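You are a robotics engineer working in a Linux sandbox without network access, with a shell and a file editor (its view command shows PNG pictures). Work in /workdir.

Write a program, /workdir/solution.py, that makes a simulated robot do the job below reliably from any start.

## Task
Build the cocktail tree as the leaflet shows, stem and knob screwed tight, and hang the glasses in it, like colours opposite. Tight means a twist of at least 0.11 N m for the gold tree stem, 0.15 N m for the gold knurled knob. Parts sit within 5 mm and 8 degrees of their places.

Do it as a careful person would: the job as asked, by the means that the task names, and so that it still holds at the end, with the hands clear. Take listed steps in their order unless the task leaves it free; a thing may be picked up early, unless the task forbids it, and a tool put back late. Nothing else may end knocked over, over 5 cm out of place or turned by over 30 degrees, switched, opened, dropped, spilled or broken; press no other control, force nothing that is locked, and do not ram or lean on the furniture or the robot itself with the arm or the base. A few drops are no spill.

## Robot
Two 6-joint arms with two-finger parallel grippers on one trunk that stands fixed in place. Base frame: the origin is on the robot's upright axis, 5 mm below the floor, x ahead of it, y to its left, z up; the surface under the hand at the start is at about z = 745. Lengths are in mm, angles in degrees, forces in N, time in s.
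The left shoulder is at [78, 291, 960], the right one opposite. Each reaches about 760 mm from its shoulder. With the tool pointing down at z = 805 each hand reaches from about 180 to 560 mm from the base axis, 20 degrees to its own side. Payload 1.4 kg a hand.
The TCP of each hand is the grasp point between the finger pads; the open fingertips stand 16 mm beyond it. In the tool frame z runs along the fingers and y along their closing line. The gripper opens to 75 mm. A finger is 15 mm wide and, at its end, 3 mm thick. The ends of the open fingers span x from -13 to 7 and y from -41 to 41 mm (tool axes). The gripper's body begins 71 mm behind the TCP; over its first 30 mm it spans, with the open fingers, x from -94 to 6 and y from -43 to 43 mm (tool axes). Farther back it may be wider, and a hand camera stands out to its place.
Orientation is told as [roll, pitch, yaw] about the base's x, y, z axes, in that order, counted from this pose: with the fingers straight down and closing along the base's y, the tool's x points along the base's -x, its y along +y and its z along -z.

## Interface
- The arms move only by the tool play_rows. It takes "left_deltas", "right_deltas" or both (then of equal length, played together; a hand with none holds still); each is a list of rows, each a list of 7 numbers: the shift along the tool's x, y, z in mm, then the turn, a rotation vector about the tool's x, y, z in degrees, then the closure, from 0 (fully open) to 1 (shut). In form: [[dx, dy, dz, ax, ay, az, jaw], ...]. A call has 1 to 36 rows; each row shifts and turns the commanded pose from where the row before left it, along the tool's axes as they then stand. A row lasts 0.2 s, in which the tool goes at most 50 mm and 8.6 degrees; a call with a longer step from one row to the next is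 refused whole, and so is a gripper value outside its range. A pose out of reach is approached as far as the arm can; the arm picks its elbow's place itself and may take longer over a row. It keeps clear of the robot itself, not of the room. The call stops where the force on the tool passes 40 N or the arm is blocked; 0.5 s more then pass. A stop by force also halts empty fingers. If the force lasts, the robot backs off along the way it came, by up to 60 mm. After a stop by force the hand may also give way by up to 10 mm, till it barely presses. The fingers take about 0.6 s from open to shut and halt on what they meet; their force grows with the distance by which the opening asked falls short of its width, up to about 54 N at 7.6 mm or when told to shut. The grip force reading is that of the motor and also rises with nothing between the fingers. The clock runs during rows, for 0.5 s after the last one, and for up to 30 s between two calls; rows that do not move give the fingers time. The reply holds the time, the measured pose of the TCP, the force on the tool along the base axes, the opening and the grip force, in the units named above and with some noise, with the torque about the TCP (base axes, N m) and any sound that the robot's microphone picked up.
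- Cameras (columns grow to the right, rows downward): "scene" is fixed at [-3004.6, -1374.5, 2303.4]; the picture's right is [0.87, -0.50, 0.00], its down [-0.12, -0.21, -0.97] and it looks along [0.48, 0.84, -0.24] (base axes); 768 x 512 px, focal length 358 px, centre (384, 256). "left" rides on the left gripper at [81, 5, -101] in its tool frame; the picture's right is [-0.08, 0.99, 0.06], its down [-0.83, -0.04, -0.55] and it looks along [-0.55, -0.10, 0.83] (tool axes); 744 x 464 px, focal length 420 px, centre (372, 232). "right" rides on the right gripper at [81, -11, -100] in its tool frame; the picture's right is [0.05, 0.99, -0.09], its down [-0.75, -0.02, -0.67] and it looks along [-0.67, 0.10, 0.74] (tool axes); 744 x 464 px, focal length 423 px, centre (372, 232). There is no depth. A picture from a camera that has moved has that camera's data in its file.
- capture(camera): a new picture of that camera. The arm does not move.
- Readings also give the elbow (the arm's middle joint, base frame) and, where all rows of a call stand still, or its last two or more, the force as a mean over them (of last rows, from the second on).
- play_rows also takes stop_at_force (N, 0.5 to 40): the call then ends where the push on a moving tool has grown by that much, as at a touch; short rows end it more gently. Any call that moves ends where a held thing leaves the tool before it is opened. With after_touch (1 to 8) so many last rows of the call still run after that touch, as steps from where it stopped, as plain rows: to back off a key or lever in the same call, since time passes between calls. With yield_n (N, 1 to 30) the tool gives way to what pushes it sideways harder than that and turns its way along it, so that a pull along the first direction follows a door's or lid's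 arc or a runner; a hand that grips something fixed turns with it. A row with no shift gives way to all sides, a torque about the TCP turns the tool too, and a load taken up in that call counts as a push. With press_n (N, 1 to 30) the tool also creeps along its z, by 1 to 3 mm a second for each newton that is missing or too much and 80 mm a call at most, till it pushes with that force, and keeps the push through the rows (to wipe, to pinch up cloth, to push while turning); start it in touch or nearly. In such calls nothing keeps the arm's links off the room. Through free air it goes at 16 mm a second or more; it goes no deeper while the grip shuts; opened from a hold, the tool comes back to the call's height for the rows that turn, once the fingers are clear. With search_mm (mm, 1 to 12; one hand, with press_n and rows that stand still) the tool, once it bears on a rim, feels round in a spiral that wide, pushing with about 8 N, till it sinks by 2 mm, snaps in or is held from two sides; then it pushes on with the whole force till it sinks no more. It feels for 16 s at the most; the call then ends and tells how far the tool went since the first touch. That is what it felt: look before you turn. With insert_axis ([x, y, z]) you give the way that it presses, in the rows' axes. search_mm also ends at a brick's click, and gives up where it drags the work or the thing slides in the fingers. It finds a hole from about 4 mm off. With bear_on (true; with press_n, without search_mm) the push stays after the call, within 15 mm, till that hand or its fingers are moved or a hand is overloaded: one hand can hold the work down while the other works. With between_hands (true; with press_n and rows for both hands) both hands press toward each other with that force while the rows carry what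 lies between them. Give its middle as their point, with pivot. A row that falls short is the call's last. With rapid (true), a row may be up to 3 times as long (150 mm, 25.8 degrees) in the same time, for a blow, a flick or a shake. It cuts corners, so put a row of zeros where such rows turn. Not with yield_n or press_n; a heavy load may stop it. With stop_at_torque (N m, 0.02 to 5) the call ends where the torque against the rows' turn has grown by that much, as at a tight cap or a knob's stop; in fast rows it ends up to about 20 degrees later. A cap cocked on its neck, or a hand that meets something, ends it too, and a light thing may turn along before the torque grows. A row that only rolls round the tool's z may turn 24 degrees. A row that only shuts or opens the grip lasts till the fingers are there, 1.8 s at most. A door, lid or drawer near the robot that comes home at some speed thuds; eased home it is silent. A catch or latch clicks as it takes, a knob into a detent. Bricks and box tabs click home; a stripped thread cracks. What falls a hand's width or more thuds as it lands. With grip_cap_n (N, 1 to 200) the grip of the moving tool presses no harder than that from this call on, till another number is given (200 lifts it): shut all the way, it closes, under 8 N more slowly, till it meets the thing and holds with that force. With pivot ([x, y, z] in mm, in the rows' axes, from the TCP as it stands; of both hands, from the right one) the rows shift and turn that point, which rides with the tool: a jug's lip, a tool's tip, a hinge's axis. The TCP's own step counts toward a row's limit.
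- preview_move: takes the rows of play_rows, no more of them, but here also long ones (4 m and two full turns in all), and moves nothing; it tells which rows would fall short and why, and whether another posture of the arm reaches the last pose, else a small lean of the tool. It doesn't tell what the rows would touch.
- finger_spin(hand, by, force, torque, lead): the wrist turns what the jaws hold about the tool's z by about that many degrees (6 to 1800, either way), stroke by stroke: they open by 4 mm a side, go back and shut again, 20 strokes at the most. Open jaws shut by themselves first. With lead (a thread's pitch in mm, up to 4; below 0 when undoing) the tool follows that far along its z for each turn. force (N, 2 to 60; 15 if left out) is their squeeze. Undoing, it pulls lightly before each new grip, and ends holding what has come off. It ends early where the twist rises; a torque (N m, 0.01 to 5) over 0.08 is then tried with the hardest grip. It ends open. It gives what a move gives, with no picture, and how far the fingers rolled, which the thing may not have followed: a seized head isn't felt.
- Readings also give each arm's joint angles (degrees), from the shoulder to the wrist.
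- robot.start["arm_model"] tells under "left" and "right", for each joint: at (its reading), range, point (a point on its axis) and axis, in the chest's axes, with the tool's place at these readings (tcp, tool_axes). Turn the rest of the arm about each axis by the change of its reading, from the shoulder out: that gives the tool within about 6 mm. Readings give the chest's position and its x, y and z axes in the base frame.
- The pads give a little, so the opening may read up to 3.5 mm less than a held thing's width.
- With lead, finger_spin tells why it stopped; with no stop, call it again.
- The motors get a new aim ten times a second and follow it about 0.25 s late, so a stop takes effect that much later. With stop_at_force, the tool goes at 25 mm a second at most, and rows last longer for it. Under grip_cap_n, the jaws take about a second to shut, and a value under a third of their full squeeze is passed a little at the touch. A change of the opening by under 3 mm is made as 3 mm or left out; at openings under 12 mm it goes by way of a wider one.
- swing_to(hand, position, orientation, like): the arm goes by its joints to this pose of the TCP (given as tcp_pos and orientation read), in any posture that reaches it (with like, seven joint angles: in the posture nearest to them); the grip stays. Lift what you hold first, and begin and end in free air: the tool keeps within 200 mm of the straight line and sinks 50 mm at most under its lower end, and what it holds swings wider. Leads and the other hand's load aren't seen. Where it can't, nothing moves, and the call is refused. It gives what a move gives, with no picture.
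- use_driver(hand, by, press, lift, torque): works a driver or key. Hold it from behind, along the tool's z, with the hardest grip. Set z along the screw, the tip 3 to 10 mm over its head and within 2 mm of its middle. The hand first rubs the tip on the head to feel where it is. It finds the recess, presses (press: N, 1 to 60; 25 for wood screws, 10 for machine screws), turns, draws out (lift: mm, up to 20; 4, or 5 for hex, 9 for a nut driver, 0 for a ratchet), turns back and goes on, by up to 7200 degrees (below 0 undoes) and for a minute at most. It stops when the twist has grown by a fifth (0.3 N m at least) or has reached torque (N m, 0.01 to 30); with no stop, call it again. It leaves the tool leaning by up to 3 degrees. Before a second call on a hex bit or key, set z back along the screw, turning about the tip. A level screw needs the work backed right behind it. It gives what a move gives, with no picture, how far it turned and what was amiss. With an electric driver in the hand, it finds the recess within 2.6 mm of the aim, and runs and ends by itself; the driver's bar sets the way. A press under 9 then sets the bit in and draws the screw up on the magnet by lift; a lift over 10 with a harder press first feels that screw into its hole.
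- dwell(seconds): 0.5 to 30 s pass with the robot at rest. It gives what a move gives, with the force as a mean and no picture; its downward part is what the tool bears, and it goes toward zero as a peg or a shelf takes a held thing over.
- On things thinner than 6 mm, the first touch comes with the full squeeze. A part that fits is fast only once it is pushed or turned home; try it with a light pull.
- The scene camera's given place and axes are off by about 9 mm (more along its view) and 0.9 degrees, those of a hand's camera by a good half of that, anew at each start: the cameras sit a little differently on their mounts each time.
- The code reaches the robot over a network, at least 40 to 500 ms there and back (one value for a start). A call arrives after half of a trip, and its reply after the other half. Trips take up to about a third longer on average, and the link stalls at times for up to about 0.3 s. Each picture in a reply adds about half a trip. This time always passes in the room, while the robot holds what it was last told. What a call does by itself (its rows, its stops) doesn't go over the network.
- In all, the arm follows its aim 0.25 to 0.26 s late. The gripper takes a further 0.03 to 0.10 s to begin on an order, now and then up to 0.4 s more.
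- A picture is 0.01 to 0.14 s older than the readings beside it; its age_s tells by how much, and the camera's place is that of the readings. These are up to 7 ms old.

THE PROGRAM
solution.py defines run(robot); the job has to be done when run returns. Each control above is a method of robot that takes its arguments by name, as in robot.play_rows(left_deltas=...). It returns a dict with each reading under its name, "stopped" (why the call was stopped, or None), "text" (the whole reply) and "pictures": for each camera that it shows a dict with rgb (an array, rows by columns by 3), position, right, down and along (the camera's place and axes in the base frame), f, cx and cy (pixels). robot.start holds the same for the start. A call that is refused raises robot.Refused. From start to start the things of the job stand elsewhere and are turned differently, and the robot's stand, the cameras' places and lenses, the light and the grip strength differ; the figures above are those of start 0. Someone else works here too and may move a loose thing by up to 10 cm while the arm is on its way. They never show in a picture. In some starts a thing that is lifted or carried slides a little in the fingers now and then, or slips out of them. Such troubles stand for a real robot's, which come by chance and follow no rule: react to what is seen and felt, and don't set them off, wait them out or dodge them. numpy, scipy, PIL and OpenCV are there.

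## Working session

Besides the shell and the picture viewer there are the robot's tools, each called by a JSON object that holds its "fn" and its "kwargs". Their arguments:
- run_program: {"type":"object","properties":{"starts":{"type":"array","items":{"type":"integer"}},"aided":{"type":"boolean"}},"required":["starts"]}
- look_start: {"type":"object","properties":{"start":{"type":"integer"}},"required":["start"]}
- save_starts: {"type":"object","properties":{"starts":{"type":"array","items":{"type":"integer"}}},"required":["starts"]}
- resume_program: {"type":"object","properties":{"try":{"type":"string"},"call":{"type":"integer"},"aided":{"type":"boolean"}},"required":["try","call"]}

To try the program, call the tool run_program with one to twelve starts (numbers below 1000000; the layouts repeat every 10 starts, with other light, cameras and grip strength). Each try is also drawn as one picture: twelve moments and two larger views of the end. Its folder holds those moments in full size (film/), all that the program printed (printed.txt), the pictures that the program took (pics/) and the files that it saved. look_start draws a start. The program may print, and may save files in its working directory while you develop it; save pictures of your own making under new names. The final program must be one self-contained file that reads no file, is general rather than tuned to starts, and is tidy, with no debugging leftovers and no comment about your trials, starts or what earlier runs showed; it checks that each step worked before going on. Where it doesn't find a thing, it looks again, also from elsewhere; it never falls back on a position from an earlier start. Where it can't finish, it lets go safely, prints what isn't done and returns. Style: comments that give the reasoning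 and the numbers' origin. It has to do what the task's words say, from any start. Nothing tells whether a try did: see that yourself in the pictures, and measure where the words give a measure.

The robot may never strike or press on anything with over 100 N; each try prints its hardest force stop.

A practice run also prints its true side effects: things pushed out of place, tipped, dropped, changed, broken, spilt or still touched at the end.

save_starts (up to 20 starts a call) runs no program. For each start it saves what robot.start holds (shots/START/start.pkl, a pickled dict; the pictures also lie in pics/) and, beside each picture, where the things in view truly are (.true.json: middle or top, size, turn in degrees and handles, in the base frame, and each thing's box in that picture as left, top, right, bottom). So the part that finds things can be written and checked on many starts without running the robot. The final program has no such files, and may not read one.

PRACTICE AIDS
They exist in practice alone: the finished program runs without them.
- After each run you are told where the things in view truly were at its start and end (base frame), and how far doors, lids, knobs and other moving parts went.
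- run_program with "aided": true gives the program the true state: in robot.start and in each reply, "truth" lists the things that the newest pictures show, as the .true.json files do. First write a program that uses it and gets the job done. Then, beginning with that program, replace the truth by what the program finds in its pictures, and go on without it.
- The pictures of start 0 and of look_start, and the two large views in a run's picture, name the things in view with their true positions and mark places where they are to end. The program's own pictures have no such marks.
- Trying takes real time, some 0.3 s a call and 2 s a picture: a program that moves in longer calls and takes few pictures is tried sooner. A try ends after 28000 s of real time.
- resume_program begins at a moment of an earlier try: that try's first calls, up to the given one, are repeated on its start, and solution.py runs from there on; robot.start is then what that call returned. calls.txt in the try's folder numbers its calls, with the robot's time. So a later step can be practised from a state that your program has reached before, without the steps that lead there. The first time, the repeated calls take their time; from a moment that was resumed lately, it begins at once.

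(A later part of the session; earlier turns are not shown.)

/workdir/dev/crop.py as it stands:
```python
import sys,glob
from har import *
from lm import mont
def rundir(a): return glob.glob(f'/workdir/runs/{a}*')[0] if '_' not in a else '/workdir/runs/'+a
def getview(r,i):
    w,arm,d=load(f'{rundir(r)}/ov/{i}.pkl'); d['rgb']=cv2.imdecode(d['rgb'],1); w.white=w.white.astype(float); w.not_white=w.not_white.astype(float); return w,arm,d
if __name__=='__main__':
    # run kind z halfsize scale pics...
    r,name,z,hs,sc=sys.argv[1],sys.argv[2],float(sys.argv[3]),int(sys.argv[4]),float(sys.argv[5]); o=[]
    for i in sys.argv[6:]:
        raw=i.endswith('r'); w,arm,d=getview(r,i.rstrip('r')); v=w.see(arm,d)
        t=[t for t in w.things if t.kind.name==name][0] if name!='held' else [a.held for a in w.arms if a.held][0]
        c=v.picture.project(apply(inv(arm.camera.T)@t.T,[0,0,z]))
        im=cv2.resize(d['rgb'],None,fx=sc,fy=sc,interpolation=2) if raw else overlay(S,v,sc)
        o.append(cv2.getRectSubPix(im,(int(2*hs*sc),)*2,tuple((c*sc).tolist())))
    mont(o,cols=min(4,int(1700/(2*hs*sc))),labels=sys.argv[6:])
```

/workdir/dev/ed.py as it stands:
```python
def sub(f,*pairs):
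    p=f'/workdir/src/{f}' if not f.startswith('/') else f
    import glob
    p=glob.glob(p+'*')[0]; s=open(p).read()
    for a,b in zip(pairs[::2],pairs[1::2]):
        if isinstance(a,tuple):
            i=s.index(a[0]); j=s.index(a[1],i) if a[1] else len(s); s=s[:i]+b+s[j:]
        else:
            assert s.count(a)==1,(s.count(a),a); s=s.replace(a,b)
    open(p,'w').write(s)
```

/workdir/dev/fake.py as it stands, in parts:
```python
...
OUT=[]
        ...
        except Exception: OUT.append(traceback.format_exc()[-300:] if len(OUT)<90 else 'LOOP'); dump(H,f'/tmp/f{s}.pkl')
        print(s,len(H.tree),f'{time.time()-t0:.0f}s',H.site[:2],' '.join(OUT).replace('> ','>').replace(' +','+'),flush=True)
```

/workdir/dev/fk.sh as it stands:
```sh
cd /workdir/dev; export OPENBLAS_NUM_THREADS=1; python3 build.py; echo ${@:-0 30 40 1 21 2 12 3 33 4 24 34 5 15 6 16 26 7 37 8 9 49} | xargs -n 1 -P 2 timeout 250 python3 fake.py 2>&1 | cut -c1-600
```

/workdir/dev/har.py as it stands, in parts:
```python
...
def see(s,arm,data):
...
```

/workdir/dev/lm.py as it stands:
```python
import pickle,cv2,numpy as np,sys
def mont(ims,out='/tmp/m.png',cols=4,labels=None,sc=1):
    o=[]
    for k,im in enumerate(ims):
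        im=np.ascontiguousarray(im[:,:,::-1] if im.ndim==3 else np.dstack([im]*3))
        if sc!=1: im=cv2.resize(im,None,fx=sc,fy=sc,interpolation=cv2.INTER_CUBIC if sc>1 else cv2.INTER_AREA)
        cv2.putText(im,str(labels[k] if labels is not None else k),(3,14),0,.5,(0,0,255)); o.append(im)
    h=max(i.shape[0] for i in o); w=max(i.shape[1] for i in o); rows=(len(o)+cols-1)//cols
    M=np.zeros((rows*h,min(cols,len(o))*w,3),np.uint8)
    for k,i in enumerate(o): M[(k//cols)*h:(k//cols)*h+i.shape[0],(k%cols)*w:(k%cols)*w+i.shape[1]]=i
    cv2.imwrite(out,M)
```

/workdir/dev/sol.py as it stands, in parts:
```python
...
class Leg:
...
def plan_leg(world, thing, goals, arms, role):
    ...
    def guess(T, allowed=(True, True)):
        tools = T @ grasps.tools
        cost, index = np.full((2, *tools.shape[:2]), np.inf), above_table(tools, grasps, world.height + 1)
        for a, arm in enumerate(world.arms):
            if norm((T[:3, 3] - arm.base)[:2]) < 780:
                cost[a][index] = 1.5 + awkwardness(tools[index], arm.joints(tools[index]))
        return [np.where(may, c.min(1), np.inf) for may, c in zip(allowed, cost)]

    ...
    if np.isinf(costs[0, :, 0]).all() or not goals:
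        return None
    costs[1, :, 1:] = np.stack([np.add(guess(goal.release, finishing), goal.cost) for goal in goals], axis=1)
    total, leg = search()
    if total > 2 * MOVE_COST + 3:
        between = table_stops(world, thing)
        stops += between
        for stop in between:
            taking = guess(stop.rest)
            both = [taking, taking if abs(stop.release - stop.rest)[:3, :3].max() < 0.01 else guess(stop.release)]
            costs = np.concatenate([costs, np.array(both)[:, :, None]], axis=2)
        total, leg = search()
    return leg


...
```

```bash
cd /workdir/dev; export OPENBLAS_NUM_THREADS=1; python3 - <<'E'
from ed import sub
sub('h_plan',"            taking = guess(stop.rest)\n            both = [taking, taking if","            take = guess(stop.rest)\n            both = [take, take if")
sub('/workdir/dev/fake.py',"flush=True)","flush=True)\n        if 'Error' in OUT[-1]: sys.exit(255)")
E
sed -i "s/cut -c1-600/sed 's| draw_nearer,plan_hook||g' | cut -c1-270/" fk.sh; rm /tmp/f*.pkl; bash fk.sh
```

```text
0 11 10s [420. 160.] >Lhu DRAG123 Lfo >Lbr >Lkn >Lbr~ Lst Lst Lst+ Lhu+ Lkn Lkn+ Lbr+ Rbr Lbr+ Lbr Lbr+ Lbr+ Lpu+ Rpi+ Rpi+ Rpu (blind)+
30 11 11s [420. 175.] >Lbr >Lhu DRAG163 Lfo >Lkn >Lbr >Lbr~ Rst Lst Lst+ Lhu+ Lkn+ Rbr Lbr+ Lbr+ Lbr Lbr+ Lbr+ Lpu+ Rpi+ Rpi+ Rpu+
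40 11 9s [390. 115.] >Lhu DRAG104 Lfo >Lbr >Lkn Rst Lst Lst+ Lhu+ Lkn Lkn+ Lbr+ Lbr Lbr+ Lbr Lbr+ Lbr Lbr+ Rpu+ Rpi+ Rpi+ Rpu (blind)+
1 6 10s [ 440. -215.] >Lst DRAG172 Rfo >Rkn Lst Rst+ Rhu+ Rkn+ Lbr Rbr+ Lbr Rbr+ Lbr Rbr+ HOOK-br [the branch is out of reach] HOOK-br [the branch is out of reach]
21 0 6s [ 460. -200.] >Rpi >Rst DRAG315 Rfo >Rkn >Rpu >HOOK-br [the branch is out of reach] >HOOK-br [the branch is out of reach]
12 0 4s [ 380. -500.] >Rst >Rkn DRAG200 Rfo >Rpu >Rbr~ >HOOK-br [the branch is out of reach] >HOOK-br [the branch is out of reach]
2 11 13s [370.  70.] DRAG138 Rfo >Lbr~ >Lbr Lst~ Lst+ Rhu+ Rkn Lkn Lkn+ Lbr+ Lbr Lbr+ Lbr Lbr+ Lbr Lbr+ Rpi+ Rpu+ Rpu (blind)+ Rpi (blind)+
3 11 8s [ 420. -170.] >Lst DRAG136 Rfo Lst Rst+ Rhu+ Rkn Rkn+ Rbr Rbr+ Rbr+ Rbr+ Lbr+ Rpu+ Rpi+ Rpi+ Rpu+
33 0 5s [430. 175.] >Lbr >Lbr >Lst DRAG321 Lfo >Lbr~ >HOOK-kn >HOOK-kn [the knob is out of reach] >HOOK-kn [the knob is out of reach]
24 11 8s [340.  40.] DRAG110 Lfo >Rkn Lst Lst+ Rhu+ Rkn Rkn Lkn+ Lbr+ Lbr+ Lbr+ Lbr Lbr+ Rpu+ Rpi+ Rpi (blind)+ Rpu (blind)+
4 11 9s [430. 220.] DRAG83 Lfo >Lkn Lst Lst Lst+ Lhu+ Lkn Lkn+ Lbr+ Lbr Lbr+ Lbr Lbr+ HOOK-br Lbr+ Lpu+ Lpi+ Rpi+ Rpu (blind)+
34 11 9s [460. 160.] >Lkn Lst Lst+ Lhu+ Lkn Lkn+ Lbr+ Lbr Lbr+ Lbr Lbr+ Lbr+ Lpu+ Lpi+ Rpi+ Rpu+
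5 11 13s [420. 175.] DRAG130 Lfo >Lbr >>Rpi >Rhu~ >HOOK-br >Lbr~ >HOOK-kn >Lkn~ Rst Lst+ Rhu+ Lkn Lkn Lkn+ Lbr+ Lbr+ Lbr+ Lbr Lbr+ Rpi+ Lpu+ Rpu (blind)+ Rpi (blind)+
15 11 8s [350. -50.] DRAG46 Lfo Rst Rst+ Rhu+ Rkn Rkn Rkn+ Lbr+ Lbr Lbr+ Lbr+ Lbr (blind)+ Rpu+ Rpi+ Rpi+ Rpu+
6 11 7s [450. 265.] Lst Lst+ Lhu+ Lkn Lkn+ Lbr Lbr+ Lbr Lbr+ Lbr+ Lbr+ Lpu+ Lpi+ Lpi+ Lpu+
16 11 8s [450. 205.] DRAG78 Lfo Lst Lst+ Lhu+ Lkn Lkn+ Lbr Lbr+ Lbr Lbr+ Lbr+ Lbr+ Lpu+ Rpi+ Rpi+ Lpu+
7 11 11s [440. 205.] >Lbr >Lhu DRAG305 Lfo >Lbr >HOOK-br >Lbr~ Rst Rst Lst+ Lhu+ Lkn Rkn Lkn+ Rbr Lbr+ Lbr+ Lbr+ Lbr Lbr+ Lpu+ Rpi+ Rpi+ Rpu (blind)+
26 11 20s [ 400. -125.] >Lst DRAG127 Rfo >Rhu >HOOK-kn Lst Rst+ Rhu+ Rkn Rkn Rkn+ Rbr+ Lbr Rbr+ Lbr Rbr+ Lbr+ Rpu+ Rpi+ Rpi+ Rpu+
37 11 10s [370.  40.] >Lhu DRAG168 Rfo >Lkn Rst Lst Lst+ Lhu+ Lkn Lkn Lkn+ Rbr+ Lbr+ Lbr Lbr+ Lbr Lbr+ Lpu+ Rpi+ Rpu+ Rpi (blind)+
8 11 15s [400. 115.] >Lbr DRAG86 Lfo >Lkn~ >Lbr Rst Lst+ Rhu+ Lkn Lkn Lkn+ Lbr+ Lbr Lbr+ Lbr Lbr+ Lbr+ Lpi+ Rpu+ Rpu (blind)+ Rpi+
9 11 10s [380.  85.] >Lbr DRAG174 Lfo >Lkn >Lhu Rst Lst+ Lhu+ Lkn+ Lbr+ Lbr Lbr+ Lbr+ Lbr Lbr+ Lpi+ Rpu+ Rpu+ Rpi+
49 11 11s [ 430. -155.] >Rbr DRAG169 Rfo >Rhu >Lkn >Rbr Rst Rst+ Rhu+ Lkn Rkn+ Rbr+ Lbr Rbr+ Lbr Rbr+ Rbr Lbr+ Rpi+ Rpu+ Rpu+ Rpi+
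```

{"fn": "run_program", "kwargs": {"starts": [34,44,6,46,16,15], "aided": true}}

```text
start 34: the program ran to its end; ended at 0 s after 0 calls; force stops 0; side effects: none; picture: runs/018_start34/film.png
truly, at the start (base frame, mm): marble tree foot middle [468.0, 159.0, 765.0], turned -112.0 degrees; walnut hub middle [324.0, 8.0, 758.0], turned -167.0 degrees; gold tree branch middle [451.0, 584.0, 766.0], turned -71.0 degrees; purple cordial glass middle [583.0, -148.0, 782.0], turned -51.0 degrees; gold tree branch middle [494.0, 488.0, 766.0], turned -12.0 degrees; pink cordial glass middle [563.0, -51.0, 782.0], turned 7.0 degrees; gold tree branch middle [323.0, 338.0, 750.0], turned 74.0 degrees; purple cordial glass middle [233.0, -165.0, 782.0], turned 84.0 degrees; gold tree branch middle [494.0, 425.0, 761.0], turned -176.0 degrees; pink cordial glass middle [376.0, -276.0, 782.0], turned 95.0 degrees; gold tree stem middle [605.0, 273.0, 764.0], turned 94.0 degrees; gold knurled knob middle [468.0, 31.0, 756.0], turned -38.0 degrees; beech branch rest middle [455.0, 462.0, 757.0], turned -102.0 degrees
truly, at the end (base frame, mm): marble tree foot middle [468.0, 159.0, 765.0], turned -112.0 degrees; walnut hub middle [324.0, 8.0, 758.0], turned -167.0 degrees; gold tree branch middle [451.0, 584.0, 766.0], turned -71.0 degrees; purple cordial glass middle [583.0, -148.0, 782.0], turned -51.0 degrees; gold tree branch middle [494.0, 488.0, 766.0], turned -12.0 degrees; pink cordial glass middle [563.0, -51.0, 782.0], turned 7.0 degrees; gold tree branch middle [323.0, 338.0, 750.0], turned 74.0 degrees; purple cordial glass middle [233.0, -165.0, 782.0], turned 84.0 degrees; gold tree branch middle [494.0, 425.0, 761.0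], turned -176.0 degrees; pink cordial glass middle [376.0, -276.0, 782.0], turned 95.0 degrees; gold tree stem middle [605.0, 273.0, 764.0], turned 94.0 degrees; gold knurled knob middle [468.0, 31.0, 756.0], turned -38.0 degrees; beech branch rest middle [455.0, 462.0, 757.0], turned -102.0 degrees
[0]  arm.base) for arm in self.arms))
                  ~~~^^^^^^^^^^^^^^^^^^^^^^^^^^^^^^^^^^^^^^^^^^^^^^^^^^^^^^^^^^^^^^^
  File "/workdir/dev/sol.py", line 2167, in <genexpr>
    key=lambda s: min(norm(self.place_of(s)[:3, 3] - arm.base) for arm in self.arms))
                           ~~~~~~~~~~~~~^^^
  File "/workdir/dev/sol.py", line 2000, in place_of
    parent, local = self.seat(slot)
                    ~~~~~~~~~^^^^^^
  File "/workdir/dev/sol.py", line 1988, in seat
    return self.foot, pose(p=Z * BOSS_TOP)
           ^^^^^^^^^
  File "/workdir/dev/sol.py", line 1868, in foot
    return self.world.loose(FOOT)[0]
           ~~~~~~~~~~~~~~~~~~~~~~^^^
IndexError: list index out of range

[0] END 0 pics 2 cpu 5

start 44: the program ran to its end; ended at 602 s after 404 calls; force stops 0; side effects: none; picture: runs/018_start44/film.png
truly, at the start (base frame, mm): marble tree foot middle [468.0, 159.0, 765.0], turned -112.0 degrees; walnut hub middle [324.0, 8.0, 758.0], turned -167.0 degrees; gold tree branch middle [451.0, 584.0, 767.0], turned -71.0 degrees; purple cordial glass middle [583.0, -149.0, 782.0], turned -51.0 degrees; gold tree branch middle [494.0, 488.0, 766.0], turned -12.0 degrees; pink cordial glass middle [563.0, -51.0, 782.0], turned 7.0 degrees; gold tree branch middle [323.0, 338.0, 750.0], turned 74.0 degrees; purple cordial glass middle [233.0, -165.0, 782.0], turned 84.0 degrees; gold tree branch middle [494.0, 425.0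, 761.0], turned -176.0 degrees; pink cordial glass middle [376.0, -277.0, 782.0], turned 95.0 degrees; gold tree stem middle [605.0, 273.0, 764.0], turned 94.0 degrees; gold knurled knob middle [468.0, 31.0, 756.0], turned -38.0 degrees; beech branch rest middle [455.0, 462.0, 757.0], turned -102.0 degrees
truly, at the end (base frame, mm): marble tree foot middle [468.0, 159.0, 765.0], turned -112.0 degrees; walnut hub middle [468.0, 159.0, 908.0], turned -154.0 degrees; gold tree branch middle [451.0, 584.0, 767.0], turned -71.0 degrees; purple cordial glass middle [583.0, -149.0, 782.0], turned -51.0 degrees; gold tree branch middle [494.0, 488.0, 766.0], turned -12.0 degrees; pink cordial glass middle [563.0, -51.0, 782.0], turned 7.0 degrees; gold tree branch middle [323.0, 338.0, 750.0], turned 74.0 degrees; purple cordial glass middle [233.0, -165.0, 782.0], turned 84.0 degrees; gold tree branch middle [494.0, 425.0, 761.0], turned -176.0 degrees; pink cordial glass middle [376.0, -277.0, 782.0], turned 95.0 degrees; gold tree stem middle [468.0, 159.0, 853.0], turned 112.0 degrees; gold knurled knob middle [468.0, 159.0, 943.0], turned 47.0 degrees; beech branch rest middle [455.0, 462.0, 757.0], turned -102.0 degrees
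403 Setback: the knob does not sit in its place.
403 Setback: the knob is out of reach.
403 Setback: the knob is out of reach.
[404] END 2 pics 41 cpu 28

start 6: the program ran to its end; ended at 0 s after 0 calls; force stops 0; side effects: none; picture: runs/018_start6/film.png
truly, at the start (base frame, mm): marble tree foot middle [462.0, 269.0, 767.0], turned -70.0 degrees; walnut hub middle [290.0, 52.0, 760.0], turned -5.0 degrees; gold tree branch middle [334.0, 588.0, 766.0], turned -81.0 degrees; purple cordial glass middle [374.0, -109.0, 784.0], turned -23.0 degrees; gold tree branch middle [463.0, 723.0, 752.0], turned -135.0 degrees; pink cordial glass middle [584.0, 53.0, 784.0], turned -58.0 degrees; gold tree branch middle [536.0, 475.0, 752.0], turned 129.0 degrees; purple cordial glass middle [480.0, 65.0, 784.0], turned 163.0 degrees; gold tree branch middle [220.0, 491.0, 752.0], turned 180.0 degrees; pink cordial glass middle [466.0, -121.0, 784.0], turned -35.0 degrees; gold tree stem middle [270.0, 278.0, 765.0], turned 118.0 degrees; gold knurled knob middle [265.0, 147.0, 758.0], turned -67.0 degrees; beech branch rest middle [380.0, 531.0, 759.0], turned -105.0 degrees
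truly, at the end (base frame, mm): marble tree foot middle [462.0, 269.0, 767.0], turned -70.0 degrees; walnut hub middle [290.0, 52.0, 760.0], turned -5.0 degrees; gold tree branch middle [334.0, 588.0, 766.0], turned -81.0 degrees; purple cordial glass middle [374.0, -109.0, 784.0], turned -23.0 degrees; gold tree branch middle [463.0, 723.0, 752.0], turned -135.0 degrees; pink cordial glass middle [584.0, 53.0, 784.0], turned -58.0 degrees; gold tree branch middle [536.0, 475.0, 752.0], turned 129.0 degrees; purple cordial glass middle [480.0, 65.0, 784.0], turned 163.0 degrees; gold tree branch middle [220.0, 491.0, 752.0], turned 180.0 degrees; pink cordial glass middle [466.0, -121.0, 784.0], turned -35.0 degrees; gold tree stem middle [270.0, 278.0, 765.0], turned 118.0 degrees; gold knurled knob middle [265.0, 147.0, 758.0], turned -67.0 degrees; beech branch rest middle [380.0, 531.0, 759.0], turned -105.0 degrees
[0]  arm.base) for arm in self.arms))
                  ~~~^^^^^^^^^^^^^^^^^^^^^^^^^^^^^^^^^^^^^^^^^^^^^^^^^^^^^^^^^^^^^^^
  File "/workdir/dev/sol.py", line 2167, in <genexpr>
    key=lambda s: min(norm(self.place_of(s)[:3, 3] - arm.base) for arm in self.arms))
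                           ~~~~~~~~~~~~~^^^
  File "/workdir/dev/sol.py", line 2000, in place_of
    parent, local = self.seat(slot)
                    ~~~~~~~~~^^^^^^
  File "/workdir/dev/sol.py", line 1988, in seat
    return self.foot, pose(p=Z * BOSS_TOP)
           ^^^^^^^^^
  File "/workdir/dev/sol.py", line 1868, in foot
    return self.world.loose(FOOT)[0]
           ~~~~~~~~~~~~~~~~~~~~~~^^^
IndexError: list index out of range

[0] END 0 pics 2 cpu 4

start 46: the program ran to its end; ended at 531 s after 280 calls; force stops 0; side effects: none; picture: runs/018_start46/film.png
truly, at the start (base frame, mm): marble tree foot middle [462.0, 269.0, 769.0], turned -70.0 degrees; walnut hub middle [290.0, 52.0, 761.0], turned -5.0 degrees; gold tree branch middle [334.0, 588.0, 767.0], turned -81.0 degrees; purple cordial glass middle [374.0, -108.0, 785.0], turned -23.0 degrees; gold tree branch middle [463.0, 723.0, 753.0], turned -135.0 degrees; pink cordial glass middle [584.0, 53.0, 785.0], turned -58.0 degrees; gold tree branch middle [536.0, 475.0, 753.0], turned 129.0 degrees; purple cordial glass middle [479.0, 65.0, 785.0], turned 163.0 degrees; gold tree branch middle [220.0, 491.0, 753.0], turned 180.0 degrees; pink cordial glass middle [466.0, -120.0, 785.0], turned -35.0 degrees; gold tree stem middle [270.0, 278.0, 767.0], turned 118.0 degrees; gold knurled knob middle [265.0, 147.0, 760.0], turned -67.0 degrees; beech branch rest middle [379.0, 532.0, 760.0], turned -105.0 degrees
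truly, at the end (base frame, mm): marble tree foot middle [462.0, 270.0, 769.0], turned -71.0 degrees; walnut hub middle [462.0, 270.0, 911.0], turned 41.0 degrees; gold tree branch middle [334.0, 588.0, 767.0], turned -81.0 degrees; purple cordial glass middle [374.0, -108.0, 785.0], turned -23.0 degrees; gold tree branch middle [463.0, 723.0, 753.0], turned -135.0 degrees; pink cordial glass middle [584.0, 53.0, 785.0], turned -58.0 degrees; gold tree branch middle [536.0, 475.0, 753.0], turned 129.0 degrees; purple cordial glass middle [479.0, 65.0, 785.0], turned 163.0 degrees; gold tree branch middle [220.0, 491.0, 753.0], turned 180.0 degrees; pink cordial glass middle [466.0, -120.0, 785.0], turned -35.0 degrees; gold tree stem middle [462.0, 270.0, 856.0], turned 81.0 degrees; gold knurled knob middle [273.0, 73.0, 760.0], turned 80.0 degrees; beech branch rest middle [379.0, 532.0, 760.0], turned -105.0 degrees; wooden muddler middle [431.0, -648.0, 811.0], turned -84.0 degrees
247 Setback: the left arm was stopped on its way: stopped in row 7 (left hand): the held thing left the tool; the commanded pose is now the measured one.
250 Setback: the knob slipped out of the fingers.
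279 Setback: the left arm was stopped on its way: stopped in row 7 (left hand): the held thing left the tool; the commanded pose is now the measured one.
[280] END 2 pics 62 cpu 44

start 16: the program ran to its end; ended at 0 s after 0 calls; force stops 0; side effects: none; picture: runs/018_start16/film.png
truly, at the start (base frame, mm): marble tree foot middle [522.0, 175.0, 752.0], turned -70.0 degrees; walnut hub middle [350.0, -42.0, 745.0], turned -5.0 degrees; gold tree branch middle [394.0, 494.0, 751.0], turned -81.0 degrees; purple cordial glass middle [434.0, -203.0, 769.0], turned -23.0 degrees; gold tree branch middle [524.0, 629.0, 737.0], turned -135.0 degrees; pink cordial glass middle [644.0, -41.0, 769.0], turned -58.0 degrees; gold tree branch middle [596.0, 381.0, 737.0], turned 129.0 degrees; purple cordial glass middle [540.0, -29.0, 769.0], turned 163.0 degrees; gold tree branch middle [281.0, 397.0, 737.0], turned 180.0 degrees; pink cordial glass middle [526.0, -215.0, 769.0], turned -35.0 degrees; gold tree stem middle [330.0, 184.0, 751.0], turned 118.0 degrees; gold knurled knob middle [326.0, 53.0, 743.0], turned -67.0 degrees; beech branch rest middle [440.0, 437.0, 744.0], turned -105.0 degrees
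truly, at the end (base frame, mm): marble tree foot middle [522.0, 175.0, 752.0], turned -70.0 degrees; walnut hub middle [350.0, -42.0, 745.0], turned -5.0 degrees; gold tree branch middle [394.0, 494.0, 751.0], turned -81.0 degrees; purple cordial glass middle [434.0, -203.0, 769.0], turned -23.0 degrees; gold tree branch middle [524.0, 629.0, 737.0], turned -135.0 degrees; pink cordial glass middle [644.0, -41.0, 769.0], turned -58.0 degrees; gold tree branch middle [596.0, 381.0, 737.0], turned 129.0 degrees; purple cordial glass middle [540.0, -29.0, 769.0], turned 163.0 degrees; gold tree branch middle [281.0, 397.0, 737.0], turned 180.0 degrees; pink cordial glass middle [526.0, -215.0, 769.0], turned -35.0 degrees; gold tree stem middle [330.0, 184.0, 751.0], turned 118.0 degrees; gold knurled knob middle [326.0, 53.0, 743.0], turned -67.0 degrees; beech branch rest middle [440.0, 437.0, 744.0], turned -105.0 degrees
[0]  arm.base) for arm in self.arms))
                  ~~~^^^^^^^^^^^^^^^^^^^^^^^^^^^^^^^^^^^^^^^^^^^^^^^^^^^^^^^^^^^^^^^
  File "/workdir/dev/sol.py", line 2167, in <genexpr>
    key=lambda s: min(norm(self.place_of(s)[:3, 3] - arm.base) for arm in self.arms))
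                           ~~~~~~~~~~~~~^^^
  File "/workdir/dev/sol.py", line 2000, in place_of
    parent, local = self.seat(slot)
                    ~~~~~~~~~^^^^^^
  File "/workdir/dev/sol.py", line 1988, in seat
    return self.foot, pose(p=Z * BOSS_TOP)
           ^^^^^^^^^
  File "/workdir/dev/sol.py", line 1868, in foot
    return self.world.loose(FOOT)[0]
           ~~~~~~~~~~~~~~~~~~~~~~^^^
IndexError: list index out of range

[0] END 0 pics 2 cpu 4

start 15: the program ran to its end; ended at 0 s after 0 calls; force stops 0; side effects: none; picture: runs/018_start15/film.png
truly, at the start (base frame, mm): marble tree foot middle [396.0, -21.0, 755.0], turned 57.0 degrees; walnut hub middle [598.0, -387.0, 748.0], turned -116.0 degrees; gold tree branch middle [272.0, 157.0, 740.0], turned -79.0 degrees; purple cordial glass middle [310.0, -357.0, 772.0], turned 148.0 degrees; gold tree branch middle [413.0, 405.0, 740.0], turned -2.0 degrees; pink cordial glass middle [429.0, -371.0, 772.0], turned -149.0 degrees; gold tree branch middle [569.0, 180.0, 740.0], turned 22.0 degrees; purple cordial glass middle [355.0, -231.0, 772.0], turned -118.0 degrees; gold tree branch middle [610.0, 24.0, 740.0], turned 103.0 degrees; pink cordial glass middle [574.0, -520.0, 772.0], turned 149.0 degrees; gold tree stem middle [286.0, -488.0, 753.0], turned 144.0 degrees; beech branch rest middle [409.0, 228.0, 747.0], turned -103.0 degrees
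truly, at the end (base frame, mm): marble tree foot middle [396.0, -21.0, 755.0], turned 57.0 degrees; walnut hub middle [598.0, -387.0, 748.0], turned -116.0 degrees; gold tree branch middle [272.0, 157.0, 740.0], turned -79.0 degrees; purple cordial glass middle [310.0, -357.0, 772.0], turned 148.0 degrees; gold tree branch middle [413.0, 405.0, 740.0], turned -2.0 degrees; pink cordial glass middle [429.0, -371.0, 772.0], turned -149.0 degrees; gold tree branch middle [569.0, 180.0, 740.0], turned 22.0 degrees; purple cordial glass middle [355.0, -231.0, 772.0], turned -118.0 degrees; gold tree branch middle [610.0, 24.0, 740.0], turned 103.0 degrees; pink cordial glass middle [574.0, -520.0, 772.0], turned 149.0 degrees; gold tree stem middle [286.0, -488.0, 753.0], turned 144.0 degrees; beech branch rest middle [409.0, 228.0, 747.0], turned -103.0 degrees
[0]  arm.base) for arm in self.arms))
                  ~~~^^^^^^^^^^^^^^^^^^^^^^^^^^^^^^^^^^^^^^^^^^^^^^^^^^^^^^^^^^^^^^^
  File "/workdir/dev/sol.py", line 2167, in <genexpr>
    key=lambda s: min(norm(self.place_of(s)[:3, 3] - arm.base) for arm in self.arms))
                           ~~~~~~~~~~~~~^^^
  File "/workdir/dev/sol.py", line 2000, in place_of
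    parent, local = self.seat(slot)
                    ~~~~~~~~~^^^^^^
  File "/workdir/dev/sol.py", line 1988, in seat
    return self.foot, pose(p=Z * BOSS_TOP)
           ^^^^^^^^^
  File "/workdir/dev/sol.py", line 1868, in foot
    return self.world.loose(FOOT)[0]
           ~~~~~~~~~~~~~~~~~~~~~~^^^
IndexError: list index out of range

[0] END 0 pics 2 cpu 4
```

```bash
cd /workdir/runs; grep "##" 018_start44/dev.txt | cut -c1-900; grep "##" 018_start46/dev.txt | cut -c1-330; awk '/^\[(1[0-9][0-9]|[4-9][0-9]|2[0-9][0-9]|3[0-9][0-9]) /' 018_start44/dev.txt | grep -o " t -\?[0-9.]* w [0-9.]*" | awk '$4<36 && ($4>34 || $4<23){printf "%d ", $2*100} $4>=36{printf "|"}' | sed 's/|\+/|/g'; echo; tail -12 018_start44/dev.txt | grep PIC | cut -c1-200; sed -n '/^\[238 /,/^\[247 /p' 018_start46/dev.txt | cut -c1-200
```

```text
[56 99] ## press ('stem', 0) [ 0.1  0.2 14.8  0.2 -0.6] -> [ 0.3  0.8  5.6  0.  -0.7] True
[147 247] ## T 53.0/0.55 [[(853, 112)] [-112, -167]]
[148 248] ## T 52.4/0.71
[171 283] ## press ('hub', 0) [-0.3 -0.1 38.2 -0.1 -0.4] -> [ 0.3  0.7 -0.  -0.  -0.5] True
[209 337] ## press ('knob', 0) [ 0.4  0.1 11.9 -0.   0.4] -> [ 1.2  1.8  4.4 -0.7 -0.1] True
[349 557] ## T 31.5/0.14 [[(943, 57)] [-112, -154]]
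[394 581] ## T 30.9/0.23 29.7/0.31 [[(943, 57)] [-112, -154]] 28.5/0.27 26.5/0.33 [[(943, 56)] [-112, -154]] 24.9/0.36 23.7/0.3 [[(943, 56)] [-112, -154]] 22.2/0.41 20.9/0.34 [[(943, 54)] [-112, -154]] 19.7/0.4 18.1/0.4 [[(943, 53)] [-112, -154]] 17.1/0.47 15.0/0.36 [[(943, 52)] [-112, -154]] 13.6/0.38 12.6/0.45 [[(943, 51)] [-112, -154]] 11.1/0.46 9.6/0.43 [[(943, 50)] [-112, -154]] 8.4/0.42 7.0/0.5 [[(943, 49)] [-112, -154]] 5.6/0.5 5.5/0.46 [[(943, 48)] [-112, -154]] 4.2/0.5 1.8/0.37 [[(943, 47)] [-112, -154]] 0.0/0.42 -1.5/0.36 [[(943, 47)] [-112, -154]] -3.2/0.33 -5.0/0.31 [[(943, 47)] [-112, -154]] -6.0/0.33 -8.3/0.24 [[(943, 47)] [-112, -154]] -9.9/0.37 -11.0/0.41 [[(943, 46)] [-112, -154]]
[403 596] ## TROUBLE the knob does not sit in its place ['screw:2152', 'verify:2083']
[403 596] ## TROUBLE the knob is out of reach ['draw_nearer:1836', 'plan_hook:1609']
[403 596] ## TROUBLE the knob is out of reach ['draw_nearer:1836', 'plan_hook:1609']
[404 602] ## END 2 pics 41 cpu 28
[93 194] ## press ('stem', 0) [ 0.3  0.6 13.   0.4 -1. ] -> [-0.8 -0.   5.   0.5 -0.8] True
[184 355] ## T 70.1/0.42 [[(856, 81)] [-70, -5]]
[185 356] ## T 69.5/0.45
[215 401] ## press ('hub', 0) [ 0.4  0.6 36.9 -0.5 -0.6] -> [-0.1  0.5  0.4 -0.5 -0.5] True
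[247 456] ## TROUBLE the left arm was stopped on its way: stopped in row 7 (left hand): the held thing left the tool; the commanded pose is now the measured one ['screw:2128', 'insert:2022', 'go:1632', 'travel:1268', 'freely:1261']
[250 466] ## TROUBLE the knob slipped out of the fingers ['screw:2128', 'insert:2030', 'check_hold:1761']
[279 526] ## TROUBLE the left arm was stopped on its way: stopped in row 7 (left hand): the held thing left the tool; the commanded pose is now the measured one ['screw:2122', 'fetch:1815', 'put_down:1790', 'go:1632', 'travel:1268', 'freely:1261']
[280 530] ## END 2 pics 62 cpu 44
2 |3 -5 -5 |-4 -3 0 14 |-3 7 8 6 7 6 7 5 0 5 |3 8 12 8 5 5 9 7 5 8 |0 3 8 12 6 6 7 8 4 8 |-3 8 5 12 4 9 3 4 9 8 |1 -2 5 3 6 5 5 8 10 12 |1 9 2 4 10 7 6 5 5 0 |1 3 8 8 8 4 6 7 10 5 |-2 56 55 71 -4 |-1 -6 3 -1 -1 -4 2 -5 |-4 4 2 |2 -3 -2 -6 3 |3 6 1 5 14 8 7 12 5 8 |-1 6 9 12 8 5 8 6 5 5 |-1 7 8 3 2 7 3 3 8 7 |1 8 7 -2 5 5 9 5 1 14 |-3 7 7 5 3 6 4 8 8 9 |4 3 5 8 6 6 5 9 9 3 |-6 0 7 9 7 4 4 4 2 7 |-2 9 8 3 11 6 10 9 7 4 |1 10 4 -3 6 11 7 4 9 10 |-2 7 9 8 4 1 2 9 5 9 |-2 5 3 4 5 8 6 10 9 6 |-5 17 25 14 23 31 27 33 36 30 41 34 40 40 47 36 38 45 46 43 42 50 50 46 50 37 42 36 33 31 33 24 37 41 -21 |
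[238 445] l 2 [ 0.3  0.2 23.8  0.  -0.   0.2] 0.52  -> [317.5  12.  806.9] [   0.    -4.9 -118.9] F [-0.6  2.1  0.9] t -0.01 w 35.9 0.0 
[239 446] l 1 [-0.5  1.1  2.7  0.  -0.1  0.2] 0.52  -> [317.   11.9 802.9] [  -0.2   -4.9 -119.1] F [ 2.7 -1.9  0.7] t 0.04 w 35.9 0.2 
[240 447] l 3 [ 0.5  1.4 20.5 -0.2 -0.1 -0. ] 0.52  -> [319.3   9.2 783.4] [   0.    -4.9 -119.2] F [-0.5  0.5  1.5] t 0.01 w 35.9 0.1 
[241 448] l 1 [ 0.1 -1.9  0.9  0.  -0.1 -0.1] 0.52  -> [317.7  10.7 780.8] [   0.    -4.9 -119.2] F [ 0.5 -0.1  0.4] t -0.02 w 35.9 0.1 
[242 449] l 1 [-0.7  0.3 -1.6  0.  -0.1 -0.1] 0.52  -> [317.5  10.8 780.8] [   0.    -4.9 -119.2] F [ 0.6 -0.3 -0.3] t -0.02 w 35.9 0.0 
[243 450] l 1 [-0.7  0.5 -1.6  0.  -0.1 -0.1] 0.52  -> [317.5   9.3 782.6] [  -0.1   -5.1 -118.9] F [ 4.5 -4.8 -1.9] t -0.01 w 35.9 0.1 
[244 452] l 2 [0. 0. 0. 0. 0. 0.] 1.0 {'grip_cap_n': 30} -> [317.1   9.6 782.4] [  -0.1   -5.2 -118.8] F [ 0.2 -0.6  0.8] t 0.02 w 21.9 27.0 
[245 453] l 4 [ -2.2   0.  -29.7   0.    0.   -0. ] 1.0  -> [315.7  11.4 809. ] [  -0.5   -5.  -118.9] F [ 0.6 -0.6 -0.9] t 0.01 w 21.9 26.8 
[246 453] PIC 51 l 0.1s 2 HELD knob[ 0.3  0.2 -0.1 -0.3  1.9  0. ] s0.95/0.65
[247 456] l 30 [ -51.5  164.7 -170.5  -15.1   -8.1 -200.9] 1.0  -> [355.9  59.7 852.3] [ -1.1  -4.8 -77. ] F [0.1 0.2 0.7] t 0.02 w 0.0 0.0 STOP stopped in row 7 (left hand): the held thing left the t
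```

```bash
cd /workdir/dev; export OPENBLAS_NUM_THREADS=1; grep PIC ../runs/018_start44/dev.txt | tail -6 | cut -c1-200; python3 crop.py 018_start44 knob 0 75 2.5 39 40 41 2>&1 | tail -1; python3 - <<'E'
from crop import *
for i in (39,40,41):
    w,arm,d=getview('018_start44',i); w.see(arm,d)
    print([(t.kind.name,t.local[:3,3],t.local[:3,2]*57,len(t.seen_from)) for t in w.things if t.kind in (KNOB,HUB,STEM)])
E
```

```text
[203 332] PIC 36 r 0.4s 8 
[204 332] PIC 37 l 0.4s 8 stem[-1.1 -3.6  8.1  1.1 -1.   0. ] s0.93/0.32; HELD knob[ 0.4  0.1 -0.5 -0.2 -0.3  0. ] s0.95/0.60
[205 332] PIC 38 r 0.3s 8 stem[ 0.6  1.4 -6.2 -0.5  0.6 -0. ] s1.00/0.28
[398 585] PIC 39 l 0.3s 6 stem[-6.6  3.1 13.2 -1.   5.2  0. ] s0.89/0.31
[401 591] PIC 40 l 0.9s 6 hub[ -0.9  -2.7 -12.3   0.7  -3.7  -0.1] s0.98/0.64; knob[ -4.9  -4.9 -13.5  -2.2   2.   -0. ] s0.96/0.78
[403 596] PIC 41 l 0.3s 5 knob[ 2.4  5.6 -0.   4.4 -3.4  0.1] s0.98/0.84
[('hub', array([ -0.1,   0.5, 120.4]), array([-0. ,  0.2, 57. ]), 21), ('stem', array([-7. ,  1.2, 44.3]), array([ 4.6,  0.6, 56.8]), 24), ('knob', array([ -1.5,   0.7, 148.4]), array([-1.,  0., 57.]), 29)]
[('hub', array([ -1.1,  -2.2, 108.1]), array([-3.7, -0.5, 56.9]), 22), ('stem', array([-6. ,  1. , 41.7]), array([ 3.6,  0.4, 56.9]), 24), ('knob', array([ -6.4,  -4.1, 134.9]), array([ 1. ,  2.2, 56.9]), 30)]
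[('hub', array([ -0.7,  -1. , 108.2]), array([-3.7,  0.3, 56.9]), 23), ('stem', array([-6. ,  1. , 41.7]), array([ 3.5, -0. , 56.9]), 24), ('knob', array([ -4. ,   1.5, 134.9]), array([-2.4, -2.2, 56.9]), 31)]
```

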